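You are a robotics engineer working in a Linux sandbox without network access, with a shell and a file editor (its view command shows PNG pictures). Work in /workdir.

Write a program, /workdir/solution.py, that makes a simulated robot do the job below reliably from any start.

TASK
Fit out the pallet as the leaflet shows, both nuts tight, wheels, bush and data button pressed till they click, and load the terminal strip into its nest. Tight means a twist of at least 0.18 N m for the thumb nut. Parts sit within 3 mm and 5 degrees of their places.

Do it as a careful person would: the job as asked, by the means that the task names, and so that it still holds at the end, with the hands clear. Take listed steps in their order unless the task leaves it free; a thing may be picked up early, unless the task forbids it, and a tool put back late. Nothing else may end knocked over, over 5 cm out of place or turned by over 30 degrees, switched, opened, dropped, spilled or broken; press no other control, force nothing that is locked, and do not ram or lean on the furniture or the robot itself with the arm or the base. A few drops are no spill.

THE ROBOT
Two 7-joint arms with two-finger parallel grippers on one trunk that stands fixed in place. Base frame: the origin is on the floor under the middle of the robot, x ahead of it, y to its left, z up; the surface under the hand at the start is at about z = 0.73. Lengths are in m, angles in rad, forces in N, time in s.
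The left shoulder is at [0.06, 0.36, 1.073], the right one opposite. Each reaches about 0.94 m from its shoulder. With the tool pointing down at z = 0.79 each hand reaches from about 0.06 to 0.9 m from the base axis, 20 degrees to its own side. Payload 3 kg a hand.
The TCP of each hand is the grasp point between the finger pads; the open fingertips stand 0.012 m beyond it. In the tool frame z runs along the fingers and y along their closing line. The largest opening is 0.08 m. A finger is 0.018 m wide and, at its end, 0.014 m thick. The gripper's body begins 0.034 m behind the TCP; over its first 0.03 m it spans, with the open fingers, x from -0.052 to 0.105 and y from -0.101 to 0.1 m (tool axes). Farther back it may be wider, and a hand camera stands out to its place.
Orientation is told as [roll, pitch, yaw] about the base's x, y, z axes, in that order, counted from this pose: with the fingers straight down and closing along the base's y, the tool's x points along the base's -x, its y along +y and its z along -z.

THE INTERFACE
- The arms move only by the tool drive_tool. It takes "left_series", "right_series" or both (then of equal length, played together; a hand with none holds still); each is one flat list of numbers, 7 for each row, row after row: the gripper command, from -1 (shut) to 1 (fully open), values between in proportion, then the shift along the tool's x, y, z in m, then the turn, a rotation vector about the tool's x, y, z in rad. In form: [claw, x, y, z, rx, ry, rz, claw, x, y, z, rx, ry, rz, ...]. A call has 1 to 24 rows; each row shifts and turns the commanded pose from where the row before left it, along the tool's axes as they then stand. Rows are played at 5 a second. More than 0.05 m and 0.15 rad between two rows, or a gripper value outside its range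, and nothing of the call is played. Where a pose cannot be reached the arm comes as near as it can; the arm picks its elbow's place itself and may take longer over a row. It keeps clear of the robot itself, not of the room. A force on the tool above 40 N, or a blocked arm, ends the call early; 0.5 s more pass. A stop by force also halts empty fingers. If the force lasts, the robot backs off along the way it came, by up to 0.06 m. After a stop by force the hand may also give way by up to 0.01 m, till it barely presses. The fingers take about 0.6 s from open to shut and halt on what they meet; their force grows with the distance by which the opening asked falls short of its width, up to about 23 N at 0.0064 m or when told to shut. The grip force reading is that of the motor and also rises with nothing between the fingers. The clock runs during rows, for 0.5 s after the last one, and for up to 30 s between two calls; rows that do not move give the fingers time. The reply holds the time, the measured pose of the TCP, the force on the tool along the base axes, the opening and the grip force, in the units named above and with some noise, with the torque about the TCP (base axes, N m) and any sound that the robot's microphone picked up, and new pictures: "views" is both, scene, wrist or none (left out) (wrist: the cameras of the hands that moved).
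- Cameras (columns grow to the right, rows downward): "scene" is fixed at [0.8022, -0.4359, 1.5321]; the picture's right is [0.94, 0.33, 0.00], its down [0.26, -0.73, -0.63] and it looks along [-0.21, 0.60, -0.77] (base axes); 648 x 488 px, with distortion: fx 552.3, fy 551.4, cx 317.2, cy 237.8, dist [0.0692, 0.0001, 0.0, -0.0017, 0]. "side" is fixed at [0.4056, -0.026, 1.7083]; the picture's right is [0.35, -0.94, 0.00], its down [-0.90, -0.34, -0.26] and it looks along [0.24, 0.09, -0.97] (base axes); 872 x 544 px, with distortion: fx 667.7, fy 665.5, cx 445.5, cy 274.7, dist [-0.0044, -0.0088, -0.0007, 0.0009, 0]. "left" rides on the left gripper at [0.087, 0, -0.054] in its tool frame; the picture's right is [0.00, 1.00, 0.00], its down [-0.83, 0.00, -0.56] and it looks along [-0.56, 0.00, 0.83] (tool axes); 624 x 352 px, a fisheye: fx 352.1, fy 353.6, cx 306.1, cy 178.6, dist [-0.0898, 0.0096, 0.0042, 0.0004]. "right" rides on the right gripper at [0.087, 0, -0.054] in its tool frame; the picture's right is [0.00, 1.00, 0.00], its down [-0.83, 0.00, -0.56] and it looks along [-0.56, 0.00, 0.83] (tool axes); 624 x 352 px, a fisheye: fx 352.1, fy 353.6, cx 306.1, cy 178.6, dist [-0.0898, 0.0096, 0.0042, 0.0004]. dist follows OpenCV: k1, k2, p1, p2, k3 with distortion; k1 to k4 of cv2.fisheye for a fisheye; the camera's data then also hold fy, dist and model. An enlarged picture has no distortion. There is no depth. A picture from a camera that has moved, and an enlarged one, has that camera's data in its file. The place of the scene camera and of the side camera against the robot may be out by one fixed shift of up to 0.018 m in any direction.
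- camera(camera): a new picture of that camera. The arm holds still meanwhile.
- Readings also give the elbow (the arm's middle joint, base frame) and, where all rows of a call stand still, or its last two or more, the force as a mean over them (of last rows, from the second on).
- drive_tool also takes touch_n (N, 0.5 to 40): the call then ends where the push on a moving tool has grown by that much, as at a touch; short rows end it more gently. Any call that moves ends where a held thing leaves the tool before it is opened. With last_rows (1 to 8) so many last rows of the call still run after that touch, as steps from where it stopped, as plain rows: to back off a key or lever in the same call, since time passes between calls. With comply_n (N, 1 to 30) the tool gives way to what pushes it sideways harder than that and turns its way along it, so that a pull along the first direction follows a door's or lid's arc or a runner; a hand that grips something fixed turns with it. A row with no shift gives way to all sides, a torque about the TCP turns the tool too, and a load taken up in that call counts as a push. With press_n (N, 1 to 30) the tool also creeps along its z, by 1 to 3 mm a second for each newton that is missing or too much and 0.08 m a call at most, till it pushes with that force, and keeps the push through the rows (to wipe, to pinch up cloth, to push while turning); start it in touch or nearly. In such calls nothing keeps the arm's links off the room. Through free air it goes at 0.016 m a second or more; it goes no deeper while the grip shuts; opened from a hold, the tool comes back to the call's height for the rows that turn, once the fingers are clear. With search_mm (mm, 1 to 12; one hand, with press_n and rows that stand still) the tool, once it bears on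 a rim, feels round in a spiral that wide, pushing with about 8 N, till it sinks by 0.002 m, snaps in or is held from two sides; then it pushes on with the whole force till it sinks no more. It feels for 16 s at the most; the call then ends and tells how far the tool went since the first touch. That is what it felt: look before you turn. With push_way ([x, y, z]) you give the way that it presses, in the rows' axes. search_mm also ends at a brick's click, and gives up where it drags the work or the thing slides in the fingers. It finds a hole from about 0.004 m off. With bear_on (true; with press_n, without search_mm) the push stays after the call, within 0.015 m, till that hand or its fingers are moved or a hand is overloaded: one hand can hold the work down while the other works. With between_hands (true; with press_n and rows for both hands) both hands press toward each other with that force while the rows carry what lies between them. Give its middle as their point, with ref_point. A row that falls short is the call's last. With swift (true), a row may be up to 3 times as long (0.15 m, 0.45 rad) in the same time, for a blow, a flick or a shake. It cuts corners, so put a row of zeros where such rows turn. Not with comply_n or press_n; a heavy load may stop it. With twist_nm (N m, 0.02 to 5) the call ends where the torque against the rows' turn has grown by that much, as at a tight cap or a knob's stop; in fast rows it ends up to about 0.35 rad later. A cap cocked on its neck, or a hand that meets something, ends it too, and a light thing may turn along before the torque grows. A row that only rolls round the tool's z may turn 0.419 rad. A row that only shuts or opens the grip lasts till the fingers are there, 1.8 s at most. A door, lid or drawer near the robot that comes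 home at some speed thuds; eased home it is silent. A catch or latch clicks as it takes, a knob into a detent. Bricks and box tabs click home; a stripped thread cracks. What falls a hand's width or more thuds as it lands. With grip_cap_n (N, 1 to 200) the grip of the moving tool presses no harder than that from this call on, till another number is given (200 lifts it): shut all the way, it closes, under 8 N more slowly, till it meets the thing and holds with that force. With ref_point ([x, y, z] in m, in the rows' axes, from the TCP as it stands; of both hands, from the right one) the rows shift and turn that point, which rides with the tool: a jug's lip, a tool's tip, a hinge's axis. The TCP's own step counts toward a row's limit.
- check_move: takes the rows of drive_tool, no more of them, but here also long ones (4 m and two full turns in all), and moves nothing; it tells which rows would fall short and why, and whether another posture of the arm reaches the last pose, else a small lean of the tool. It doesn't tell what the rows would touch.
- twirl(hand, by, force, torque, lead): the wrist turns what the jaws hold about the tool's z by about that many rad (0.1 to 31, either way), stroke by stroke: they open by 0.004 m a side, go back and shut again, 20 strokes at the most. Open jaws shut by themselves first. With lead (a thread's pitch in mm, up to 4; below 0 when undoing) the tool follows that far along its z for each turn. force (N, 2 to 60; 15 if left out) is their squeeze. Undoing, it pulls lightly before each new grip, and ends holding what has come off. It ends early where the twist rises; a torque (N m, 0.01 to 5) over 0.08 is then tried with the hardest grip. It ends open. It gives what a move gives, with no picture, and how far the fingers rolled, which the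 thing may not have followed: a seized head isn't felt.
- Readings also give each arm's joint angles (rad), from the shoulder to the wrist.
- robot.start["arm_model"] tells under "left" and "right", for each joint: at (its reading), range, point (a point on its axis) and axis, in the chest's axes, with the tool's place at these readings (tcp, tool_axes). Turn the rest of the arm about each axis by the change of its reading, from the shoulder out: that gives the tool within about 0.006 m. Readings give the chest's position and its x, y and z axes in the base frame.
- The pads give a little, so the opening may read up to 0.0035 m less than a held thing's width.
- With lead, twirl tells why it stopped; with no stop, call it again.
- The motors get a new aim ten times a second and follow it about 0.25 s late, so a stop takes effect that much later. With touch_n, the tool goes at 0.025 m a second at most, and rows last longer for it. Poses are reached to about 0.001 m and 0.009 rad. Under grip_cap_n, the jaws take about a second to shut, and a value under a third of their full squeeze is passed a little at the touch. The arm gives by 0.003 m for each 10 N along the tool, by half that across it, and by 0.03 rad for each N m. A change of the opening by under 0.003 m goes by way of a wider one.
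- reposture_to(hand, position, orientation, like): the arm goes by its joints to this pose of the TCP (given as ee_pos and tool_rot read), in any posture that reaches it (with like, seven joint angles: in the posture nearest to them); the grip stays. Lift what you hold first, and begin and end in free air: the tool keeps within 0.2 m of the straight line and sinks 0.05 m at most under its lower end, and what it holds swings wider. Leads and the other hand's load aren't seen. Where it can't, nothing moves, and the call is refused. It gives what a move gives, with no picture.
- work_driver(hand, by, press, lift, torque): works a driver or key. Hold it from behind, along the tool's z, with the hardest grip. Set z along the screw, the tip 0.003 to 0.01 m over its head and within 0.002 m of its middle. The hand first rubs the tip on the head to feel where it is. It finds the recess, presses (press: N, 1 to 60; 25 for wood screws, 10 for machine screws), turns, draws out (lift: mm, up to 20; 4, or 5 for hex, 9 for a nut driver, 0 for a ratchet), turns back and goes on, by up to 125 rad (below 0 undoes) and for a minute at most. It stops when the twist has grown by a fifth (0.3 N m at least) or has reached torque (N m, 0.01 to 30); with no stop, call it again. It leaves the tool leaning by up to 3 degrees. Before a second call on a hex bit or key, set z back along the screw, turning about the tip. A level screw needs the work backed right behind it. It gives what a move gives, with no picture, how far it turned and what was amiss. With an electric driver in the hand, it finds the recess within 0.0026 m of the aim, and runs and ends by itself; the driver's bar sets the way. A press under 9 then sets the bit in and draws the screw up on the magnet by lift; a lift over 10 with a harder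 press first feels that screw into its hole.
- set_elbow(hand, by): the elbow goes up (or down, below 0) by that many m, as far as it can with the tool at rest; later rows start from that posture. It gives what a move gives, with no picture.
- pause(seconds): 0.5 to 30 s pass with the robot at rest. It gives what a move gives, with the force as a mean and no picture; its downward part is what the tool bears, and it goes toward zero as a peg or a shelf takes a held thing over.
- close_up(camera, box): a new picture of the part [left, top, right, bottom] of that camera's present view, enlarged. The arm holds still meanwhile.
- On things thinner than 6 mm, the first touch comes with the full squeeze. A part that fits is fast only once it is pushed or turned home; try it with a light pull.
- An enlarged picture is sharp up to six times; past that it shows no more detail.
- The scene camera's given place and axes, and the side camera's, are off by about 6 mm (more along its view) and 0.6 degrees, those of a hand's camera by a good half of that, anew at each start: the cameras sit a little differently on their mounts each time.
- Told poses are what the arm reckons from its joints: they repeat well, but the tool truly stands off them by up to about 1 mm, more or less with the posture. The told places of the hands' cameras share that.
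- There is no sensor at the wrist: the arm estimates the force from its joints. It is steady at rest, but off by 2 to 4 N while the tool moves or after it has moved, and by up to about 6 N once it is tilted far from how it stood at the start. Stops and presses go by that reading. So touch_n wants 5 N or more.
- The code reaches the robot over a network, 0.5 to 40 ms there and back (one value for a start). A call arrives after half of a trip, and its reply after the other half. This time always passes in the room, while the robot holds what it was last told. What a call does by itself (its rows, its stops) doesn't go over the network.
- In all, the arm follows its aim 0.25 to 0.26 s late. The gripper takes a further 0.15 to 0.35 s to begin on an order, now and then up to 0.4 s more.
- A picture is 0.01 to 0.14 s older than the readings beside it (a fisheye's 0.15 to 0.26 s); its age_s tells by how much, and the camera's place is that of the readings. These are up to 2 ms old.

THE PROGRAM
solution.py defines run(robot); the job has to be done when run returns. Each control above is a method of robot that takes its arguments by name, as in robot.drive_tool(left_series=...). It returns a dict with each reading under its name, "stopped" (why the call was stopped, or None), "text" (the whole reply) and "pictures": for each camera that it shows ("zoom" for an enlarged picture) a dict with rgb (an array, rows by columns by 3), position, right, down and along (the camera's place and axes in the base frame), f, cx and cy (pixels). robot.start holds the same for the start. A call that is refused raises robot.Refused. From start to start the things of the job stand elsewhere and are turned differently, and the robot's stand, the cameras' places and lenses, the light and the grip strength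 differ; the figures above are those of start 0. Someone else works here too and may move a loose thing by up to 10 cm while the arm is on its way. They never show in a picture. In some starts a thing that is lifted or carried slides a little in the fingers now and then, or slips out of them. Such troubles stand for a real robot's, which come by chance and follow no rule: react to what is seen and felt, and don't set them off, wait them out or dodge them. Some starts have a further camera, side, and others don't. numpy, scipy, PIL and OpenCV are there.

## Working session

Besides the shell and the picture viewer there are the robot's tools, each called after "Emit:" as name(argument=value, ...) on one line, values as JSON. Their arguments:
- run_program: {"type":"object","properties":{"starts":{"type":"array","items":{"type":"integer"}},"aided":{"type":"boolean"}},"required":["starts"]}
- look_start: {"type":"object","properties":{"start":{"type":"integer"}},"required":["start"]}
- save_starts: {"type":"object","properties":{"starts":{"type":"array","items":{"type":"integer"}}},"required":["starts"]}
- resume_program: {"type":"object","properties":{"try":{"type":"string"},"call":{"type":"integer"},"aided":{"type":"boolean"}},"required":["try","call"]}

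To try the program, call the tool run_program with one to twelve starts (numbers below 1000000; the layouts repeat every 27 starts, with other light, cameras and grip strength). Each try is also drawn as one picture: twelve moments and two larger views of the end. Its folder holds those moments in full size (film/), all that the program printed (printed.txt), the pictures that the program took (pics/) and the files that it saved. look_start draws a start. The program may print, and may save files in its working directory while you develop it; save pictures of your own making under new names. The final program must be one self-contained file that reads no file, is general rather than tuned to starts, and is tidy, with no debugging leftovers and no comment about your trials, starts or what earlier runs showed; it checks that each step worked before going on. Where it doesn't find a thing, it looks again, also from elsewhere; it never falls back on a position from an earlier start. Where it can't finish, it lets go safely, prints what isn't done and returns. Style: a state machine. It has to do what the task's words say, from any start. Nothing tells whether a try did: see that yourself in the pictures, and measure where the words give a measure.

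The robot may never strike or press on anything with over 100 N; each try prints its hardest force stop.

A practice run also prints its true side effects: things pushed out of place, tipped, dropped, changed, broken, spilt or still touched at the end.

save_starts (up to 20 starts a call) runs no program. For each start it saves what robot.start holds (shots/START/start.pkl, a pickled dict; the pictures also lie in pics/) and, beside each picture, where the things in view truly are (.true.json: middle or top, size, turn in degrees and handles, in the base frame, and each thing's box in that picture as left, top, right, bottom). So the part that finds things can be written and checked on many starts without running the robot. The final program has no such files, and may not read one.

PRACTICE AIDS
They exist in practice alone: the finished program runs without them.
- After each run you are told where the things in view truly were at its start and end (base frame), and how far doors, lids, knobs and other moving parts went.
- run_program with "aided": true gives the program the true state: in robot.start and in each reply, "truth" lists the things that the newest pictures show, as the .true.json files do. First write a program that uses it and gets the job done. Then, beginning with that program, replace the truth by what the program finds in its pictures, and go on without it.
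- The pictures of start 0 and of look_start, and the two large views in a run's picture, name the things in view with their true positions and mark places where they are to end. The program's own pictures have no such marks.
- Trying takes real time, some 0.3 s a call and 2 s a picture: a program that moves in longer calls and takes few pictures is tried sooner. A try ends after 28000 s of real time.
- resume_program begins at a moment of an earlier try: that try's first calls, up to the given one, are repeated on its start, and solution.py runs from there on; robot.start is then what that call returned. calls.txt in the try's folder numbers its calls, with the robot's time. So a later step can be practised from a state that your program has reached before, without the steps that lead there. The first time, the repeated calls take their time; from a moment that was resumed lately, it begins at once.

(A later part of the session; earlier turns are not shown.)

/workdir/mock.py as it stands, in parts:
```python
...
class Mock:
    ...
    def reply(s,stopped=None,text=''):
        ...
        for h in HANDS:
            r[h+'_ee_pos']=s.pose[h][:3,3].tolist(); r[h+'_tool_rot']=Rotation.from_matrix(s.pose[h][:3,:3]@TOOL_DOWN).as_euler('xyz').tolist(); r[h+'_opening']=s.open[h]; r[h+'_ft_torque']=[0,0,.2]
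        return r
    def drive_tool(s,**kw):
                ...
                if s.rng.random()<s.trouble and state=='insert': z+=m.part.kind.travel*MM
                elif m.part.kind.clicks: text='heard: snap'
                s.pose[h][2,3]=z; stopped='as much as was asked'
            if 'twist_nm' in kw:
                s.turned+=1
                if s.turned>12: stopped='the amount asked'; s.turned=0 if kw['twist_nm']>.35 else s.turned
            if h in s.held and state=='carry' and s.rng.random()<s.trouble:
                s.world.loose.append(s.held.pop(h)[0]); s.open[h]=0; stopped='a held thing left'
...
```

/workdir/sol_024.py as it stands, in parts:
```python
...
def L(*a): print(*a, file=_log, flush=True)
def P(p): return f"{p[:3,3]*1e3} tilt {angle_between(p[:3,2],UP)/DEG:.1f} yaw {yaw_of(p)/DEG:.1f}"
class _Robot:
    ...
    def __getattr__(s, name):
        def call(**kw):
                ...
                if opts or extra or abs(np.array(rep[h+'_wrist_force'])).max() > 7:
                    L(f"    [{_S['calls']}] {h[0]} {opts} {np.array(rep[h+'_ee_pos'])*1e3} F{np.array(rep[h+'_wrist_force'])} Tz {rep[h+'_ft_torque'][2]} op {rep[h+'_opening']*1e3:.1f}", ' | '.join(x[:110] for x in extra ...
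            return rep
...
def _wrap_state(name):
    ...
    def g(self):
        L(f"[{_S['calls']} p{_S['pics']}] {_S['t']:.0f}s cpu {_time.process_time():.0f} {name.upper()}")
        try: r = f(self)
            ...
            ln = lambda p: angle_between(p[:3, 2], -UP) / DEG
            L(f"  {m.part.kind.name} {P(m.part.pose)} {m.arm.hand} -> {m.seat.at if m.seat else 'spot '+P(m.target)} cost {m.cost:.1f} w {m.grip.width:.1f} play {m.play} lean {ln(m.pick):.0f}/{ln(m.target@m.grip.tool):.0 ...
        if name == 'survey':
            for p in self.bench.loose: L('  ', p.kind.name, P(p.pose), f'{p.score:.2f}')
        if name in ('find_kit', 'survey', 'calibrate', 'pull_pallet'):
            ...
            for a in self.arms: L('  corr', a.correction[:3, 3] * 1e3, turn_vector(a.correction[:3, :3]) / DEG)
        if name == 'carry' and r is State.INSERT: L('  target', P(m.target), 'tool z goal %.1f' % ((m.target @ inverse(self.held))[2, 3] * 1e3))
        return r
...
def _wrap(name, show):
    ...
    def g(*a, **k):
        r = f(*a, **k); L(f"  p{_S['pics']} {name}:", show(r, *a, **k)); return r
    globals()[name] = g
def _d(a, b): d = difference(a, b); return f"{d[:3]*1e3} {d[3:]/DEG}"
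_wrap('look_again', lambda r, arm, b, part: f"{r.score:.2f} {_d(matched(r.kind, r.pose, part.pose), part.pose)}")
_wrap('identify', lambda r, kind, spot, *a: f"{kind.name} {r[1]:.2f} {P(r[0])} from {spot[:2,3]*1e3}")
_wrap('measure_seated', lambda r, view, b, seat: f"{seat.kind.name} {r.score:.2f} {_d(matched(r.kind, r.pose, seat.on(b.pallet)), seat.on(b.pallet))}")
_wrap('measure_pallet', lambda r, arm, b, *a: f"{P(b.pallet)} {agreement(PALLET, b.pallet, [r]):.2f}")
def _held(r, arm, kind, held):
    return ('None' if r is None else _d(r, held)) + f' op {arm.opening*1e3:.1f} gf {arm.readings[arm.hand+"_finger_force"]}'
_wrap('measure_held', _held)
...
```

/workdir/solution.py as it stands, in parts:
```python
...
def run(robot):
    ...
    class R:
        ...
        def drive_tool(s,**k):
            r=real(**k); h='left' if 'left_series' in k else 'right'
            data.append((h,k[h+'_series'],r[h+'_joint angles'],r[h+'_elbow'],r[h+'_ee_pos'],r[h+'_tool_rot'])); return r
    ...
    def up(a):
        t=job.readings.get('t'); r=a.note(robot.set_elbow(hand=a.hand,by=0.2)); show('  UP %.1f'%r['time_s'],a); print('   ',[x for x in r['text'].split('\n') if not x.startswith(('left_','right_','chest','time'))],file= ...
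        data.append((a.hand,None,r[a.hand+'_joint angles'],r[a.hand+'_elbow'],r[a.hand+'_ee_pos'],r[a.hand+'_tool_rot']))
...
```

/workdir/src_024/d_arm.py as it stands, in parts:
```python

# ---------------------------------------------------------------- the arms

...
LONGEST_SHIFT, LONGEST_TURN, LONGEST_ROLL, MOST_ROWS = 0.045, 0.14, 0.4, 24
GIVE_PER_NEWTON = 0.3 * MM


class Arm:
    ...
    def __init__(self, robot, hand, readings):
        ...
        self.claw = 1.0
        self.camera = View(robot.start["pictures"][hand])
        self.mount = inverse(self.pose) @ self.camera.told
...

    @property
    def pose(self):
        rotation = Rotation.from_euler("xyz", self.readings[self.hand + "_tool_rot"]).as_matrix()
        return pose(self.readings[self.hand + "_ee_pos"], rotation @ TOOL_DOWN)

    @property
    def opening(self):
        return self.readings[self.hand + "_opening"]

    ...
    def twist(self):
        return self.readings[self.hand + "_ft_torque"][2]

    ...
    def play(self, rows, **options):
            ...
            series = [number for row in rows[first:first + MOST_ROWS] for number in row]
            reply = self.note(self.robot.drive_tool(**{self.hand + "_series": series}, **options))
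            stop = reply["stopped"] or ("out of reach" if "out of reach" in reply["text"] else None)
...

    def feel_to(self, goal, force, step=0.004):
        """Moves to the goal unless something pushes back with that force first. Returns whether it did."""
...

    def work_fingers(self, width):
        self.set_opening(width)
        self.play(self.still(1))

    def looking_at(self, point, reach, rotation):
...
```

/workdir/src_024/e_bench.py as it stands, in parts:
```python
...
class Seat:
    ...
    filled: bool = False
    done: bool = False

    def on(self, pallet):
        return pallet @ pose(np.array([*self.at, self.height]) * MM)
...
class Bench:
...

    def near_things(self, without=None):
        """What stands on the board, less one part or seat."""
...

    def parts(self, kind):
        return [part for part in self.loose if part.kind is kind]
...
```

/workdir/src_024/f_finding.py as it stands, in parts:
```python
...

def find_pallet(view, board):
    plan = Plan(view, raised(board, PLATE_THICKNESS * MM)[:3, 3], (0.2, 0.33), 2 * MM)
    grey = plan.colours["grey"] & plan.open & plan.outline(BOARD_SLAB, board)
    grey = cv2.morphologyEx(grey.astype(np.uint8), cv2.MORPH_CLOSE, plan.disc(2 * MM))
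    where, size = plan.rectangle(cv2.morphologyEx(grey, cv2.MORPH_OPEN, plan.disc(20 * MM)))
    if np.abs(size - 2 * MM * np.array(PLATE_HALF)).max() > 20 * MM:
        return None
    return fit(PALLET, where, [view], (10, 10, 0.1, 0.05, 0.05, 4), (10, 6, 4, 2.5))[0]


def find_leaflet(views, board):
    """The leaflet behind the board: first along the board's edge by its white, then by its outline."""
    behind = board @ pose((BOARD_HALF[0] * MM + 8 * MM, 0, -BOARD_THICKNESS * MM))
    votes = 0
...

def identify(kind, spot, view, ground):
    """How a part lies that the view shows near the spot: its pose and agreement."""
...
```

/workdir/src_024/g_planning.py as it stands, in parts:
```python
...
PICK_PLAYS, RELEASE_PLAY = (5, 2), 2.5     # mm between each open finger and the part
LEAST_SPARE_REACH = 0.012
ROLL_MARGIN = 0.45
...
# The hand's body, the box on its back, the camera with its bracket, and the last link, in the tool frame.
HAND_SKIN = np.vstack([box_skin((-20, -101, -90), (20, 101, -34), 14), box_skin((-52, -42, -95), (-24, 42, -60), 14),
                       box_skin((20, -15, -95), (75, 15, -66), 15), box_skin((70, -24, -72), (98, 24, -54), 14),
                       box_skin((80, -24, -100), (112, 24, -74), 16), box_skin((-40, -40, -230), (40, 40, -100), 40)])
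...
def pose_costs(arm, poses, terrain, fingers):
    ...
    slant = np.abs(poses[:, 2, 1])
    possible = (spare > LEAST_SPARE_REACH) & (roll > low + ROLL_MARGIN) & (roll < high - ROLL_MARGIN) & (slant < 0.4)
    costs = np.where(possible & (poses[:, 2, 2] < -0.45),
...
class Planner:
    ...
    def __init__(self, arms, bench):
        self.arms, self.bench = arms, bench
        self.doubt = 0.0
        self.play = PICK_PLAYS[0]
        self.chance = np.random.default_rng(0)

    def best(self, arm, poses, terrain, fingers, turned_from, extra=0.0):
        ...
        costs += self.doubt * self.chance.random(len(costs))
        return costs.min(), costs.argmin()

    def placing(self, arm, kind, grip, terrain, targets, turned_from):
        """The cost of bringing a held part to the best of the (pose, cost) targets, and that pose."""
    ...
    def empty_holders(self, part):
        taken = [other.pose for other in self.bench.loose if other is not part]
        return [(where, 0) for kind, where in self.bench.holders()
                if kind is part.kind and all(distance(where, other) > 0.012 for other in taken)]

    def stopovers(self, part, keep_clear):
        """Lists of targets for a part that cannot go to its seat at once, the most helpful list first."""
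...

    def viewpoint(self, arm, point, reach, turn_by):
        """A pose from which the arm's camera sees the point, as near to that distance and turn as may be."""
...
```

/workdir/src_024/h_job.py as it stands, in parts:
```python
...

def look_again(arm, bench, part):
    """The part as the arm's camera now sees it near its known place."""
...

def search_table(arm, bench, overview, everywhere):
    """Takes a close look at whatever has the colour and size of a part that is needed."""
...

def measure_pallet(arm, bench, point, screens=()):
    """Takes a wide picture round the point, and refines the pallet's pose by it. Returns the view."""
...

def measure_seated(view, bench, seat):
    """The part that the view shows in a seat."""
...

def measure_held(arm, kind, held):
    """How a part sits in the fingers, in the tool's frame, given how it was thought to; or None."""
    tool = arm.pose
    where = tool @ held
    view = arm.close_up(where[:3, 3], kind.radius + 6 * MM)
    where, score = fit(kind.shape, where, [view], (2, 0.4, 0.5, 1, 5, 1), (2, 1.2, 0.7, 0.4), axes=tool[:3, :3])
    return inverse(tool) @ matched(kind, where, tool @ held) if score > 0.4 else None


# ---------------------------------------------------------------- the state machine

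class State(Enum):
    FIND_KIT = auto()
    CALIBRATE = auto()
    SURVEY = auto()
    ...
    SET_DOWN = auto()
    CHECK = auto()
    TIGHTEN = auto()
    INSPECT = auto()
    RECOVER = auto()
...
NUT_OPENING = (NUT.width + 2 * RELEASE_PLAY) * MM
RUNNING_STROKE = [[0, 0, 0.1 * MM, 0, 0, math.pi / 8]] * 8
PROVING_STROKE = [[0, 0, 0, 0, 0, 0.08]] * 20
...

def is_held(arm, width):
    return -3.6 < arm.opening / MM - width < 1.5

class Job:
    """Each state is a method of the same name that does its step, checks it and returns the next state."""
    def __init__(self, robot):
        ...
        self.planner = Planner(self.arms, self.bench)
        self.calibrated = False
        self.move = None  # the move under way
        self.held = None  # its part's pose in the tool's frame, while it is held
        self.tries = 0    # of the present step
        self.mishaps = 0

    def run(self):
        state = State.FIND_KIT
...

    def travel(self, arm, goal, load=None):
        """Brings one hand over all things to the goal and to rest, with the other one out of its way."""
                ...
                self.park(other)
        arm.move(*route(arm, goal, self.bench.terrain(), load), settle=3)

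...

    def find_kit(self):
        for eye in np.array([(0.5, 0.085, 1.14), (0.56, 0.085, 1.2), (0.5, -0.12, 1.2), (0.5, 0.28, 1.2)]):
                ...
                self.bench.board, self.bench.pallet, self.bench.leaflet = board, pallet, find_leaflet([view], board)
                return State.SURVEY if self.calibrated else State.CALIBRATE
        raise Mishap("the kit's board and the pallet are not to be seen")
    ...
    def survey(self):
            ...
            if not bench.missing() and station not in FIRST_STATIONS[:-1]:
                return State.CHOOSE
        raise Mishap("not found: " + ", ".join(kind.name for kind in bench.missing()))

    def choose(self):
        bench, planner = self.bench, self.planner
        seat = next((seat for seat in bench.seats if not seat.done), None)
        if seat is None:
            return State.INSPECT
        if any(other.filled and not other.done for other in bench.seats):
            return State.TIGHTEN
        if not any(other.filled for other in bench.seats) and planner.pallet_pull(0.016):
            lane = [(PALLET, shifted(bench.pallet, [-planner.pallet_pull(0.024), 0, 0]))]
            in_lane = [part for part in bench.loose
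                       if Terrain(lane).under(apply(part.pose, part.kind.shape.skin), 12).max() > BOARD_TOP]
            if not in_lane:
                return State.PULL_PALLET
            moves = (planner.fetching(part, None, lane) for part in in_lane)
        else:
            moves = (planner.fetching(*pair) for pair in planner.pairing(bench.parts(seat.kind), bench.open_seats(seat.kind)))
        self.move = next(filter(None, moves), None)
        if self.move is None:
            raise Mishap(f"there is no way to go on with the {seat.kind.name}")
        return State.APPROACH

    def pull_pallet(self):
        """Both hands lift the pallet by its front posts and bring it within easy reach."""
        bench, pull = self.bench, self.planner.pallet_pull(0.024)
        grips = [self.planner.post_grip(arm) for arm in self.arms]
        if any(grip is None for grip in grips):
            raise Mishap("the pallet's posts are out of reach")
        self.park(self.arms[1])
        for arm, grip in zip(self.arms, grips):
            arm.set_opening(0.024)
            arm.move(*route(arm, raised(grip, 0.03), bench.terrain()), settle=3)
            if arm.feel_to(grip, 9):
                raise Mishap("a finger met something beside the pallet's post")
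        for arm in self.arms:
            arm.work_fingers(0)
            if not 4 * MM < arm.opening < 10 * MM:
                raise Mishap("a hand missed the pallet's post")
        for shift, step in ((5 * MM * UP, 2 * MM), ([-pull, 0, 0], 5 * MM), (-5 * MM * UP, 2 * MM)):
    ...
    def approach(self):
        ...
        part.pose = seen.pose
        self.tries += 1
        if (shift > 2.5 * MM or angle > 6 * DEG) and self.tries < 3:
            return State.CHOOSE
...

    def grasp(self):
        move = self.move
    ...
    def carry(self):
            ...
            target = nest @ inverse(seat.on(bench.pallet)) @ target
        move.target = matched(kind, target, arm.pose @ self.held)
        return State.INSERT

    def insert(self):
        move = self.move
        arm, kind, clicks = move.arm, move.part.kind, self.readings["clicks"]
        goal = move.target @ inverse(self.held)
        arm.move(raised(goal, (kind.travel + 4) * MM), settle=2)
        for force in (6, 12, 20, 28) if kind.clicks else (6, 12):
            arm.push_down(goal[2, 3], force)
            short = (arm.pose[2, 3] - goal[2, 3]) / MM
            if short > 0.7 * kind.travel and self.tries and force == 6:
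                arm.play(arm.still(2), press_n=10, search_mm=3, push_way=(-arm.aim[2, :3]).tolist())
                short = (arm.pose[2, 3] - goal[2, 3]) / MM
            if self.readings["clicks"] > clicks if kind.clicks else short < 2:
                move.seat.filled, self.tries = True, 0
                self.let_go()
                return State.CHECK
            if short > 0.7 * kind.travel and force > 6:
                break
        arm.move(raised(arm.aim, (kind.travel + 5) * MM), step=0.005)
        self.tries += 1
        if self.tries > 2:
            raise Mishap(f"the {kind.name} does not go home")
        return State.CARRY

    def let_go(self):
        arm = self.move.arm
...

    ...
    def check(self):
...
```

```bash
cd /workdir && python - <<'E'
from ed import *
# ---- arm
sub('src/d_arm.py','GIVE_PER_NEWTON = 0.3 * MM','GIVE_PER_NEWTON = 0.3 * MM\nSTAGE, ELBOW_STRAY = 7, 0.05')
sub('src/d_arm.py','''    @property
    def twist(self):
        return self.readings[self.hand + "_ft_torque"][2]

''','')
sub('src/d_arm.py','''    def feel_to(self''','''    def follow(self, waypoints):
        """Goes a longer way in stages and comes to rest. An elbow that wanders off to one side is put back up."""
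        for first in range(0, len(waypoints), STAGE):
            self.move(*waypoints[first:first + STAGE], settle=3 if first + STAGE >= len(waypoints) else 0)
            _, _, (wrist,) = self.posture(self.pose[None])
            across = unit(np.cross(UP, wrist - self.shoulder))
            if abs((self.readings[self.hand + "_elbow"] - self.shoulder) @ across) > ELBOW_STRAY:
                self.note(self.robot.set_elbow(hand=self.hand, by=0.2))

    def feel_to(self''')
sub('src/d_arm.py','''    def work_fingers(self, width):
        self.set_opening(width)
        self.play(self.still(1))
''','''    def feel_for_hole(self):
        """Bears down lightly and circles till what is held sinks in."""
        self.play(self.still(2), press_n=9, search_mm=3, push_way=(-self.aim[2, :3]).tolist())

    def work_fingers(self, width, squeeze=200):
        self.set_opening(width)
        self.play(self.still(1), grip_cap_n=squeeze)
''')
# ---- bench
sub('src/e_bench.py','''    done: bool = False
''','''    done: bool = False
    efforts: int = 0  # half turns or presses given to its part
''')
sub('src/e_bench.py','''    def near_things(self''','''    def in_holder(self, part):
        return part.tilt < 12 * DEG and any(distance(where, part.pose) < 8 * MM for _, where in self.holders())

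    def near_things(self''')
# ---- finding
cut('src/f_finding.py','def find_pallet','def find_leaflet','''def find_pallet(view, board):
    """The pallet as a grey plate or, with parts on it, as the large patch that is not the board."""
    plan = Plan(view, raised(board, PLATE_THICKNESS * MM)[:3, 3], (0.2, 0.33), 2 * MM)
    for mask in (plan.colours["grey"], ~plan.colours["board"]):
        mask = (mask & plan.open & plan.outline(BOARD_SLAB, board)).astype(np.uint8)
        mask = cv2.morphologyEx(mask, cv2.MORPH_CLOSE, plan.disc(2 * MM))
        where, size = plan.rectangle(cv2.morphologyEx(mask, cv2.MORPH_OPEN, plan.disc(20 * MM)))
        if np.abs(size - 2 * MM * np.array(PLATE_HALF)).max() < 20 * MM:
            return fit(PALLET, where, [view], (10, 10, 0.1, 0.05, 0.05, 4), (10, 6, 4, 2.5))[0]
    return None


''')
# ---- planning
sub('src/g_planning.py','box_skin((-52, -42, -95), (-24, 42, -60), 14)','box_skin((-52, -42, -95), (-24, 42, -42), 14)')
sub('src/g_planning.py','box_skin((70, -24, -72), (98, 24, -54), 14)','box_skin((70, -24, -72), (98, 24, -49), 14)')
sub('src/g_planning.py','(slant < 0.4)','(slant < 0.5)')
sub('src/g_planning.py','''        self.doubt = 0.0
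''','''        self.doubt = 0.0
        self.failed = []  # tool poses that could not be got to
''')
sub('src/g_planning.py','''        return costs.min(), costs.argmin()
''','''        for failed in self.failed:
            costs += 8 * ((np.linalg.norm(poses[:, :3, 3] - failed[:3, 3], axis=1) < 0.012) & (turn_between(poses, failed) < 0.35))
        return costs.min(), costs.argmin()
''')
sub('src/g_planning.py','''        return [(where, 0) for kind, where in self.bench.holders()
                if kind is part.kind and all(distance(where, other) > 0.012 for other in taken)]
''','''        return [(where, 0) for kind, where in self.bench.holders()
                if kind is part.kind and all(distance(where, other) > 0.012 for other in taken)
                ] + [(part.pose, -1)] * self.bench.in_holder(part)
''')
sub('src/g_planning.py','''    def viewpoint(self''','''    def pressing(self, seat):
        """The arm and the tool's pose that put the fingertips on top of the part in a seat."""
        top = raised(seat.on(self.bench.pallet), seat.kind.shape.skin[:, 2].max())[:3, 3]
        choices = list(itertools.product(range(0, 360, 15), (0, -12, 12, -24, 24)))
        poses = np.array([pose(top, tool_rotation(yaw * DEG, lean * DEG)) @ pose((-np.sign(lean) * PAD_HALF * MM, 0, -PAD_TIP * MM))
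                          for yaw, lean in choices])
        terrain, extra = self.bench.terrain(seat), np.abs(choices)[:, 1] / 12
        (cost, index), arm = min(((self.best(arm, poses, terrain, finger_skin(PRESS_OPENING, 0), arm.aim, extra), arm)
                                  for arm in self.arms), key=lambda choice: choice[0])
        if not np.isfinite(cost):
            raise Mishap(f"no finger gets at the top of the {seat.kind.name}")
        return arm, poses[index]

    def viewpoint(self''')
sub('src/g_planning.py','LEAST_SPARE_REACH = ','PRESS_OPENING = 10                         # mm: leaves room for a post between the fingertips\nLEAST_SPARE_REACH = ')

# ---- job
f='src/h_job.py'
cut(f,'def look_again','def search_table','''def seen_standing(kind, where, view, sunk=0.3):
    """The part that the view shows standing in a hole near that pose, give or take so many mm in height."""
    start = view.best_shift(kind.shape, where, 4 * MM)
    return Part(kind, *fit(kind.shape, start, [view], (3, 3, sunk, 1.5, 1.5, 3), (2, 1.5, 1, 0.6, 0.4), prior=where))


def look_again(arm, bench, part):
    """The part as the arm's camera now sees it near its known place."""
    kind, ground = part.kind, bench.ground()
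    view = arm.close_up(part.pose[:3, 3], kind.radius + 12 * MM, bench.near_things(part))
    if bench.in_holder(part):
        return seen_standing(kind, levelled(part.pose), view)
    guesses = [settle(kind, start, view, ground) for start in (part.pose, view.best_shift(kind.shape, part.pose, 6 * MM))]
    if max(score for _, score in guesses) < 0.75:
        where, score = identify(kind, part.pose, view, ground)
        guesses.append((where, score - 0.08))
    return Part(kind, *max(guesses, key=lambda guess: guess[1]))


def search_holders(arm, bench, overview):
    for kind, where in bench.holders():
        known = any(distance(where, part.pose) < 0.01 for part in bench.loose)
        if not known and kind in bench.missing() and overview.shows(apply(where, kind.shape.skin)).all():
            found = seen_standing(kind, where, arm.close_up(where[:3, 3], kind.radius + 12 * MM, bench.near_things()))
            if found.score >= RECOGNISED:
                bench.enter(found)


''')
cut(f,'def measure_pallet','def measure_seated','''def measure_pallet(arm, bench, point, load=()):
    """Takes a wide picture round the point, and refines the pallet's pose by it. Returns the view."""
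    view = arm.close_up(point, 0.11, [*bench.fitted(), *load])
    level = pose([*bench.pallet[:2, 3], PLATE_TOP], about_z(yaw_of(bench.pallet)))
    unmoved = fit(PALLET, level, [view], (0.4, 0.4, 0.15, 0.05, 0.05, 0.2), (2, 1.5, 1, 0.6, 0.4))
    moved = fit(PALLET, level, [view], (3, 3, 0.6, 0.1, 0.1, 1.5), (4, 2.5, 1.5, 1, 0.6, 0.4))
    where, score = moved if moved[1] > unmoved[1] + 0.1 else unmoved
    if score > 0.4:
        bench.pallet = where
    elif not load:
        raise Mishap("the pallet is not where it was")
    return view


''')
cut(f,'def measure_held','# ------','''def measure_held(arm, kind, held):
    """How a part sits in the fingers, in the tool's frame, given how it did; it may have swung or slid. None if unclear."""
    tool, pad = arm.pose, pose((0, 0, PAD_POINT * MM))
    view = arm.close_up((tool @ held)[:3, 3], kind.radius + 8 * MM)
    guesses = []
    for angle, slide in itertools.product(range(-36, 37, 6), (0, 2.5, 5, -2.5)):
        start = raised(tool @ pad @ pose(rotation=about_y(angle * DEG)) @ inverse(pad) @ held, -slide * MM)
        where, score = fit(kind.shape, start, [view], (1.5, 0.4, 0.5, 1, 4, 1), (2, 1.2, 0.7, 0.4), axes=tool[:3, :3])
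        guesses.append((score - abs(angle) / 400 - abs(slide) / 60, where))
    score, where = max(guesses, key=lambda guess: guess[0])
    return inverse(tool) @ matched(kind, where, tool @ held) if score > 0.4 else None


''')
sub(f,'    CHECK = auto()\n','    CHECK = auto()\n    PRESS = auto()\n')
cut(f,'RUNNING_STROKE =','def is_held','''HALF_TURN = [[0, 0, 0.1 * MM, 0, 0, math.pi / 8]] * 8
LEAST_HALF_TURNS, MOST_HALF_TURNS = 13, 20
NUT_SQUEEZE = 28  # N; the fingers slip round a nut at 0.0115 N m for each N, so at 0.22 N m even with a weak grip


''')
sub(f,'class Job:','''def fingers_slip(arm):
    """Turns on in small steps. The fingers ride over the nut's lobes only if it stands up to their twist."""
    openings = []
    for _ in range(9):
        arm.play(arm.own_rows([[0, 0, 0, 0, 0, 5 * DEG]]))
        openings.append(arm.opening)
    return np.ptp(openings) > 0.42 * MM


class Job:''')
cut(f,'        self.calibrated = False','    def travel','''        self.calibrated = self.approved = False
        self.move = None  # the move under way
        self.held = None  # its part's pose in the tool's frame, while it is held
        self.tries = 0    # of the present step
        self.mishaps = []

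    def run(self):
        state = State.FIND_KIT
        while state is not State.END:
            try:
                state = getattr(self, state.name.lower())()
            except (Mishap, self.robot.Refused) as trouble:
                print(f"{state.name}: {trouble}")
                self.mishaps.append(state)
                state = State.RECOVER if len(self.mishaps) < MOST_MISHAPS + 3 else State.END
        undone = [seat.kind.name for seat in self.bench.seats if not seat.done] or ["the last check"]
        print("The pallet is fitted out." if self.approved else "Not done: " + ", ".join(undone))

    def park(self, arm):
        if distance(arm.aim, arm.home) > 0.02:
            arm.follow(route(arm, arm.home, self.bench.terrain()))

''')
sub(f,'arm.move(*route(arm, goal, self.bench.terrain(), load), settle=3)','arm.follow(route(arm, goal, self.bench.terrain(), load))')
sub(f,'arm.move(*route(arm, raised(grip, 0.03), bench.terrain()), settle=3)','arm.follow(route(arm, raised(grip, 0.03), bench.terrain()))')
sub(f,'return State.SURVEY if self.calibrated else State.CALIBRATE','return State.INSPECT if self.calibrated else State.CALIBRATE')
sub(f,'''        if any(other.filled and not other.done for other in bench.seats):
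            return State.TIGHTEN
''','''        if bench.unfinished():
            return State.TIGHTEN if bench.unfinished().kind is NUT else State.PRESS
''')
sub('src/e_bench.py','''    def parts(self, kind):''','''    def unfinished(self):
        """A seat whose part is in but not yet fast, or None."""
        return next((seat for seat in self.seats if seat.filled and not seat.done), None)

    def parts(self, kind):''')
cut(f,'        self.tries += 1\n        if (shift > 2.5','    def grasp','''        if shift < 2.5 * MM and angle < 6 * DEG:
            return State.GRASP
        self.tries += 1
        if self.tries > 3:
            raise Mishap(f"the looks at the {part.kind.name} do not agree")
        return State.CHOOSE

''')
sub(f,'''        self.tries = 0
        arm.move(raised(move.pick, 0.022), settle=2)
        if arm.feel_to(move.pick, 9):
''','''        self.tries = self.readings["clicks"] = 0
        arm.move(raised(move.pick, 0.022), settle=2)
        if arm.feel_to(move.pick, 9):
            self.planner.failed.append(move.pick)
''')
cut(f,'        move.target = matched(kind, target, arm.pose @ self.held)','    def let_go','''        move.target = matched(kind, target, arm.pose @ self.held)
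        goal = move.target @ inverse(self.held)
        if turn_between(goal[None], arm.aim)[0] > 7 * DEG and not self.planner.allows(arm, goal, move.grip.width):
            raise Mishap(f"the {kind.name} has swung too far in the fingers")
        return State.INSERT

    def insert(self):
        move = self.move
        arm, kind = move.arm, move.part.kind
        goal = move.target @ inverse(self.held)

        def short():
            return (arm.pose[2, 3] - goal[2, 3]) / MM

        def home():
            return self.readings["clicks"] > 0 if kind.clicks else short() < 2

        def stuck():
            return short() < 0.55 * kind.travel and not home()

        arm.move(raised(goal, (kind.travel + 4) * MM), settle=2)
        arm.push_down(goal[2, 3], 6)
        if not home() and not stuck():
            arm.feel_for_hole()
        for force in (12, 20) if kind.clicks else (12,):
            if stuck():
                arm.push_down(goal[2, 3], force)
        if stuck() and not kind.clicks:
            arm.feel_for_hole()
        if home() or stuck() and kind.clicks:
            return self.leave_in_seat()
        arm.move(raised(arm.aim, (kind.travel + 5) * MM), step=0.005)
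        self.tries += 1
        if self.tries > 2:
            self.planner.failed.append(move.target @ move.grip.tool)
            raise Mishap(f"the {kind.name} does not go home")
        return State.CARRY

    def leave_in_seat(self):
        seat = self.move.seat
        seat.filled, seat.efforts, self.tries = True, 0, 0
        seat.done = self.readings["clicks"] > 0 if seat.kind.clicks else seat.kind is not NUT
        self.let_go()
        return State.PRESS if seat.kind.clicks and not seat.done else State.CHECK

''')
sub('src/g_planning.py','''    def placing(self''','''    def allows(self, arm, tool, width):
        """Whether the arm can let go of something that wide at that pose."""
        return np.isfinite(pose_costs(arm, tool[None], self.bench.terrain(), finger_skin(width, RELEASE_PLAY))[0])

    def placing(self''')
sub(f,'''        arm.push_down(goal[2, 3], 6)
        self.let_go()
        part =''','''        arm.push_down(goal[2, 3], 6)
        if self.bench.in_holder(Part(kind, move.target)) and arm.pose[2, 3] > goal[2, 3] + 3 * MM:
            arm.feel_for_hole()
        self.let_go()
        part =''')
cut(f,'        seat.done = seat.kind is not NUT\n','    def put_aside','''        return State.CHOOSE

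    def press(self):
        """Presses with the fingertips on a part that is in its seat but has not clicked."""
        seat = self.bench.unfinished()
        arm, goal = self.planner.pressing(seat)
        arm.set_opening(PRESS_OPENING * MM)
        self.travel(arm, raised(goal, 0.015))
        self.readings["clicks"] = 0
        for force in (12, 22):
            if not self.readings["clicks"]:
                arm.push_down(goal[2, 3], force)
        down = arm.pose[2, 3] < goal[2, 3] + 1.5 * MM
        arm.move(raised(goal, 0.04), step=0.012)
        seat.efforts += 1
        if not self.readings["clicks"] and not (down and seat.efforts > 1):
            raise Mishap(f"the {seat.kind.name} does not click")
        seat.done = True
        return State.CHOOSE

    def tighten(self):
        bench, seat = self.bench, self.bench.unfinished()
        point = apply(bench.pallet, [*np.array(seat.at) * MM, NUT_GRIP_HEIGHT])
        arm = min(self.arms, key=lambda arm: np.linalg.norm(arm.shoulder - point))
        rotation = tool_rotation(arm.bearing(point) + arm.side * np.mean(arm.roll_range) + math.pi / 2)
        arm.set_opening(NUT_OPENING)
        self.travel(arm, raised(pose(point, rotation), 0.035))
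        measure_pallet(arm, bench, point)
        start = pose(apply(bench.pallet, [*np.array(seat.at) * MM, NUT_GRIP_HEIGHT]), rotation)
        arm.move(raised(start, 0.02), settle=2)
        if arm.feel_to(start, 9):
            raise Mishap("a finger met something beside the thumb nut")
        if not any(self.half_turn(arm, start, seat) for _ in range(MOST_HALF_TURNS)):
            raise Mishap("the thumb nut does not come tight")
        arm.move(raised(start, 0.015), raised(start, 0.04), step=0.012, settle=3)
        if not sits_right(measure_seated(measure_pallet(arm, bench, point), bench, seat), bench, seat):
            raise Mishap("the thumb nut is not down on the nest")
        seat.done = True
        return State.CHOOSE

    @staticmethod
    def half_turn(arm, start, seat):
        """Grips the nut, turns it, lets go and turns back. Returns whether it has proved tight."""
        arm.set_opening(0)
        arm.play(arm.still(1) + arm.own_rows(HALF_TURN), grip_cap_n=NUT_SQUEEZE)
        seat.efforts += 1
        seat.height = NUT.seated - NUT_RUN * min(seat.efforts / LEAST_HALF_TURNS, 1)
        gripped = is_held(arm, NUT.width)
        tight = gripped and seat.efforts >= LEAST_HALF_TURNS and fingers_slip(arm)
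        arm.set_opening(NUT_OPENING)
        arm.play(arm.still(1) + arm.rows_back(start))
        if not gripped:
            raise Mishap("the thumb nut is not in the fingers")
        return tight

    def inspect(self):
        """Looks the pallet over from several sides; a seat that is empty from all of them is opened again."""
        bench = self.bench
        doubtful = [seat for seat in bench.seats if seat.filled]
        for arm, turn_by in itertools.product(self.arms, (0, -1, 1)):
            view = measure_pallet(arm, bench, self.look_at_pallet(arm, turn_by))
            doubtful = [seat for seat in doubtful if not sits_right(measure_seated(view, bench, seat), bench, seat)]
            if not doubtful:
                break
        for seat in doubtful:
            seat.filled, seat.done, seat.height = False, False, seat.kind.seated
        self.approved = all(seat.done for seat in bench.seats)
        return State.FINISH if self.approved else State.SURVEY

    def recover(self):
        """Puts down what is still held, gets the hands clear, and takes stock."""
        self.planner.doubt += 0.5
        self.tries = 0
        if self.held is not None and self.move.seat and self.readings["clicks"]:
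            return self.leave_in_seat()
        if self.held is not None and is_held(self.move.arm, self.move.grip.width):
            return self.put_aside()
        self.held = None
        for arm in self.arms:
            if arm.pose[2, 3] < PLATE_TOP + 0.06:
                arm.work_fingers(max(arm.opening + 6 * MM, (arm.claw + 1) * 0.04))
                arm.move(raised(arm.aim, 0.05), step=0.012, settle=2)
        if self.approved or len(self.mishaps) >= MOST_MISHAPS:
            return State.FINISH
        return State.INSPECT if self.calibrated and self.mishaps[-1] is not State.INSPECT else State.FIND_KIT

''')
E
cat > tail.py <<'E'


# ---- development logging (not part of the final program)
import time as _time, pickle as _pickle, traceback as _tb
np.set_printoptions(precision=1, suppress=True, linewidth=220)
_log = open('log.txt', 'w'); _rec = open('rec.pkl', 'wb')
_S = dict(calls=0, t=0.0, pics=0, job=None, truth=[], ey=0)
def L(*a): print(*a, file=_log, flush=True)
def P(p): return f"{p[:3,3]*1e3} tilt {angle_between(p[:3,2],UP)/DEG:.1f} yaw {yaw_of(p)/DEG:.1f}"
class _Robot:
    def __init__(s, r): s.r = r; s.start = r.start; s.Refused = r.Refused
    def __getattr__(s, name):
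        def call(**kw):
            _S['calls'] += 1
            rep = getattr(s.r, name)(**kw)
            _S['t'] = rep.get('time_s', _S['t'])
            if rep.get('pictures'): _S['pics'] += 1
            if rep.get('truth'): _S['truth'] = rep['truth']
            if 'left_elbow' in rep: _S['ey'] = max(_S['ey'], rep['left_elbow'][1])
            if name == 'set_elbow': L(f"    [{_S['calls']}] ELBOW {kw['hand']} {np.array(_S['el'][kw['hand']])*100} -> {np.array(rep[kw['hand']+'_elbow'])*100}")
            if 'left_elbow' in rep: _S['el'] = {h: rep[h+'_elbow'] for h in HANDS}
            if name == 'drive_tool':
                h = 'left' if 'left_series' in kw else 'right'
                extra = [x for x in rep['text'].split('\n') if not re.match(r'(time_s|left_|right_|chest|truth|left joints|right joints|stops so far)', x.strip())]
                opts = {k: v for k, v in kw.items() if 'series' not in k and k not in ('push_way', 'grip_cap_n')}
                if opts or extra or abs(np.array(rep[h+'_wrist_force'])).max() > 7:
                    L(f"    [{_S['calls']}] {h[0]} {opts} {np.array(rep[h+'_ee_pos'])*1e3} F{np.array(rep[h+'_wrist_force'])} Tz {rep[h+'_ft_torque'][2]} op {rep[h+'_opening']*1e3:.1f}", ' | '.join(x[:110] for x in extra))
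                elif kw[h+'_series'][1:6] == [0]*5 and len(kw[h+'_series']) == 7 and kw[h+'_series'][6]: _S.setdefault('rip', []).append((rep[h+'_opening']*1e3, rep[h+'_ft_torque'][2], rep[h+'_finger_force']))
            return rep
        return call
def _wrap_state(name):
    f = getattr(Job, name)
    def g(self):
        L(f"[{_S['calls']} p{_S['pics']}] {_S['t']:.0f}s cpu {_time.process_time():.0f} {name.upper()}")
        try: r = f(self)
        except Mishap as e: L('  MISHAP', e); raise
        m = self.move
        if name == 'choose' and r is State.APPROACH:
            ln = lambda p: angle_between(p[:3, 2], -UP) / DEG
            L(f"  {m.part.kind.name} {P(m.part.pose)} {m.arm.hand} -> {m.seat.at if m.seat else 'spot '+P(m.target)} cost {m.cost:.1f} w {m.grip.width:.1f} play {m.play} lean {ln(m.pick):.0f}/{ln(m.target@m.grip.tool):.0f}")
        if name == 'survey':
            for p in self.bench.loose: L('  ', p.kind.name, P(p.pose), f'{p.score:.2f}')
        if name in ('find_kit', 'survey', 'calibrate', 'pull_pallet'):
            b = self.bench; L('  board', P(b.board), 'pallet', P(b.pallet), 'leaflet', P(b.leaflet))
        if name == 'calibrate':
            for a in self.arms: L('  corr', a.correction[:3, 3] * 1e3, turn_vector(a.correction[:3, :3]) / DEG)
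        if name == 'carry' and r is State.INSERT: L('  target', P(m.target), 'tool z goal %.1f' % ((m.target @ inverse(self.held))[2, 3] * 1e3))
        return r
    setattr(Job, name, g)
for _s in State:
    if _s is not State.END: _wrap_state(_s.name.lower())
def _plain(x):
    b = _S['job'].bench
    if isinstance(x, Arm): return ('arm', x.hand)
    if isinstance(x, Kind): return ('kind', x.name)
    if isinstance(x, Part): return ('part', x.kind.name, x.pose, x.score, b.loose.index(x) if x in b.loose else -1)
    if isinstance(x, Seat): return ('seat', b.seats.index(x))
    if isinstance(x, Bench): return ('bench',)
    if isinstance(x, (View, Terrain)): return (type(x).__name__,)
    if isinstance(x, Shape): return ('shape', next((k.name for k in LEAFLET_ORDER if k.shape is x), '?'))
    if isinstance(x, (list, tuple)): return ('list', [_plain(y) for y in x])
    return ('value', x)
def _snapshot():
    j = _S['job']; b = j.bench
    return dict(board=b.board, pallet=b.pallet, leaflet=b.leaflet, loose=[(p.kind.name, p.pose, p.score) for p in b.loose],
                seats=[(s.filled, s.done, s.height) for s in b.seats], corr={a.hand: a.correction for a in j.arms}, mount={a.hand: a.mount for a in j.arms},
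                readings={k: v for k, v in j.readings.items() if k.startswith(HANDS)}, call=_S['calls'], pics=_S['pics'])
def _wrap(name, show):
    f = globals()[name]
    def g(*a, **k):
        snap, args = _snapshot(), [_plain(x) for x in a]
        try: r = f(*a, **k)
        except Mishap: _pickle.dump((name, snap, args, None), _rec); _rec.flush(); raise
        _pickle.dump((name, snap, args, _plain(r)), _rec); _rec.flush()
        L(f"  p{_S['pics']} {name}:", show(r, *a, **k)); return r
    globals()[name] = g
def _d(a, b): d = difference(a, b); return f"{d[:3]*1e3} {d[3:]/DEG}"
_wrap('look_again', lambda r, arm, b, part: f"{r.score:.2f} {_d(matched(r.kind, r.pose, part.pose), part.pose)}")
_wrap('identify', lambda r, kind, spot, *a, **k: f"{kind.name} {r[1]:.2f} {P(r[0])} from {spot[:2,3]*1e3}")
_wrap('measure_seated', lambda r, view, b, seat: f"{seat.kind.name} {r.score:.2f} {_d(matched(r.kind, r.pose, seat.on(b.pallet)), seat.on(b.pallet))}")
_wrap('measure_pallet', lambda r, arm, b, *a: f"{P(b.pallet)} {agreement(PALLET, b.pallet, [r]):.2f}")
_wrap('fingers_slip', lambda r, arm: f"{r} " + ' '.join('%.1f/%.2f' % x[:2] for x in _S['rip']) + ' gf %.1f' % _S.pop('rip')[-1][2])
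def _held(r, arm, kind, held):
    return ('None' if r is None else _d(r, held)) + f' op {arm.opening*1e3:.1f} gf {arm.readings[arm.hand+"_finger_force"]}'
_wrap('measure_held', _held)
def run(robot):
    job = _S['job'] = Job(_Robot(robot))
    try: job.run()
    except Exception: L(_tb.format_exc()); raise
    print(f"t {_S['t']:.0f} calls {_S['calls']} mishaps {len(job.mishaps)} cpu {_time.process_time():.0f} elbow y {_S['ey']:.2f}")
E
python - <<'E'
from ed import *
sub('mock.py',"r[h+'_ft_torque']=[0,0,.2]","r[h+'_elbow']=[0.06,0.36*(1 if h=='left' else -1),1.39]")
cut('mock.py',"            if 'twist_nm' in kw:","            if h in s.held and state=='carry'","""            if state=='tighten' and len(rows)==1 and rows[0][6]: s.open[h]=.0247+.0007*s.rng.random()
            if state=='press' and 'touch_n' in kw and s.rng.random()<.5: text='heard: snap'
""")
sub('mock.py',"elif m.part.kind.clicks: text=","elif m.part.kind.clicks and s.rng.random()>s.trouble: text=")
E
python mk.py && python mock.py 0 0 2 && python mock.py 0.08 3 13
```

```text
The pallet is fitted out.
0 sim 487s calls 285 cpu 3s
The pallet is fitted out.
2 sim 476s calls 282 cpu 3s
APPROACH: the dowel is not where it was
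APPROACH: the thumb nut is not where it was
CARRY: the left arm was a held thing left
CARRY: the left arm was a held thing left
CARRY: the left arm was a held thing left
CARRY: the left arm was a held thing left
CARRY: the right arm was a held thing left
CARRY: the right arm was a held thing left
CARRY: the right arm was a held thing left
The pallet is fitted out.
3 sim 853s calls 514 cpu 6s
CARRY: the right arm was a held thing left
CARRY: the left arm was a held thing left
The pallet is fitted out.
13 sim 547s calls 324 cpu 3s
```

```bash
cd /workdir && cat > t13.py <<'E'
import dev,glob,re,pickle,time,ds
exec(dev.load('z'))
np.set_printoptions(precision=1,suppress=True)
def held_case(s,hand,kind,lean,pics,op):
    T=open(f'runs/024_start{s}/log.txt').read(); c=re.findall(r'corr \[(.*?)\] \[(.*?)\]',T)[0 if hand=='left' else 1]
    corr=pose(np.array(c[0].split(),float)*MM,turn(np.array(c[1].split(),float)*DEG))
    fs=[f for f in sorted(glob.glob(f'runs/024_start{s}/pics/*.png')) if '/000_' not in f]
    st=pickle.load(open(f'shots/{s}/start.pkl','rb'))
    class R: start=st
    arm=Arm(R,hand,dict(st)); arm.correction=corr
    held=inverse(grip_pose([0,0,kind.floor+2+pad_depth(lean*DEG)],90*DEG,lean*DEG))
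    for p in pics:
        pic=ds.pic(fs[p-1]); v=View(pic,corr)
        # the tool's pose from the camera's place; the zoom's axes may be turned, so keep the tool's turn from a full picture
        class A:
            pose=v.told@inverse(arm.mount)
            def close_up(s,*a): v.screens=[(hand_shape(op*MM),s.pose)]; return v
        t=time.time(); r=measure_held(A(),kind,held)
        if r is None: print(s,p,None); continue
        d=difference(r,held); print(s,p,d[:3]*1e3,d[3:]/DEG,'%.2f'%agreement(kind.shape,A.pose@r,[v]),'%.1fs'%(time.time()-t)); held=r
held_case(7,'right',BUSH,20,[103,105,107],17)
held_case(9,'right',BUSH,20,[96,98,100],17)
held_case(10,'left',DOWEL,-20,[34,36],7)
held_case(10,'left',DOWEL,20,[34,36],7)
held_case(3,'left',DOWEL,0,[32,34],7)
held_case(3,'left',DOWEL,0,[38,40],7)
held_case(6,'left',DOWEL,0,[32,34],7)
held_case(6,'left',WHEEL,0,[58,60],25)
E
python t13.py
```

```text
7 103 [-0.5  0.2 -0.5] [-0.3  1.7  0.1] 0.93 0.4s
7 105 [ 2.2 -0.  -2.3] [ 0.2 11.2 -0.2] 0.96 0.4s
7 107 [-1.6 -0.1 -4.1] [-0.3 24.2  0.1] 0.76 0.4s
9 96 [-0.3 -0.  -1. ] [-0.1  1.6  0. ] 0.95 0.4s
9 98 [ 0.4 -0.  -0.3] [ 0.1  1.  -0.1] 0.93 0.4s
9 100 [ 0.5 -0.   0.1] [-0.  3.  0.] 0.91 0.4s
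10 34 [ 3.1 -0.2  2.5] [-0.6 31.9 -0.2] 0.70 0.3s
10 36 [ 0.4 -0.  -0.1] [-0.2  1.7  0. ] 0.68 0.3s
10 34 [1.9 0.  0.1] [ 0.   6.5 -0. ] 0.76 0.3s
10 36 [ 0.4  0.  -0. ] [-0.1  1.4  0.1] 0.73 0.3s
3 32 [0.3 0.5 0.2] [-0.2  1.3  0. ] 0.75 0.3s
3 34 [-0.2  0.  -0. ] [-0.1  2.6 -0. ] 0.77 0.3s
3 38 [0.5 0.4 0.2] [0.1 1.2 0. ] 0.75 0.3s
3 40 [-0.4  0.1  0.1] [-0.1 -0.7  0. ] 0.83 0.3s
6 32 [1.1 0.3 0.3] [-0.1 -1.5 -0. ] 0.85 0.3s
6 34 [0.1 0.1 0.2] [ 0.2  2.  -0. ] 0.88 0.3s
6 58 [ 0.6  0.3 -0. ] [0.  1.2 0. ] 0.94 0.4s
6 60 [ 0.2 -0.  -0.3] [ 0.2  6.6 -0. ] 0.94 0.4s
```

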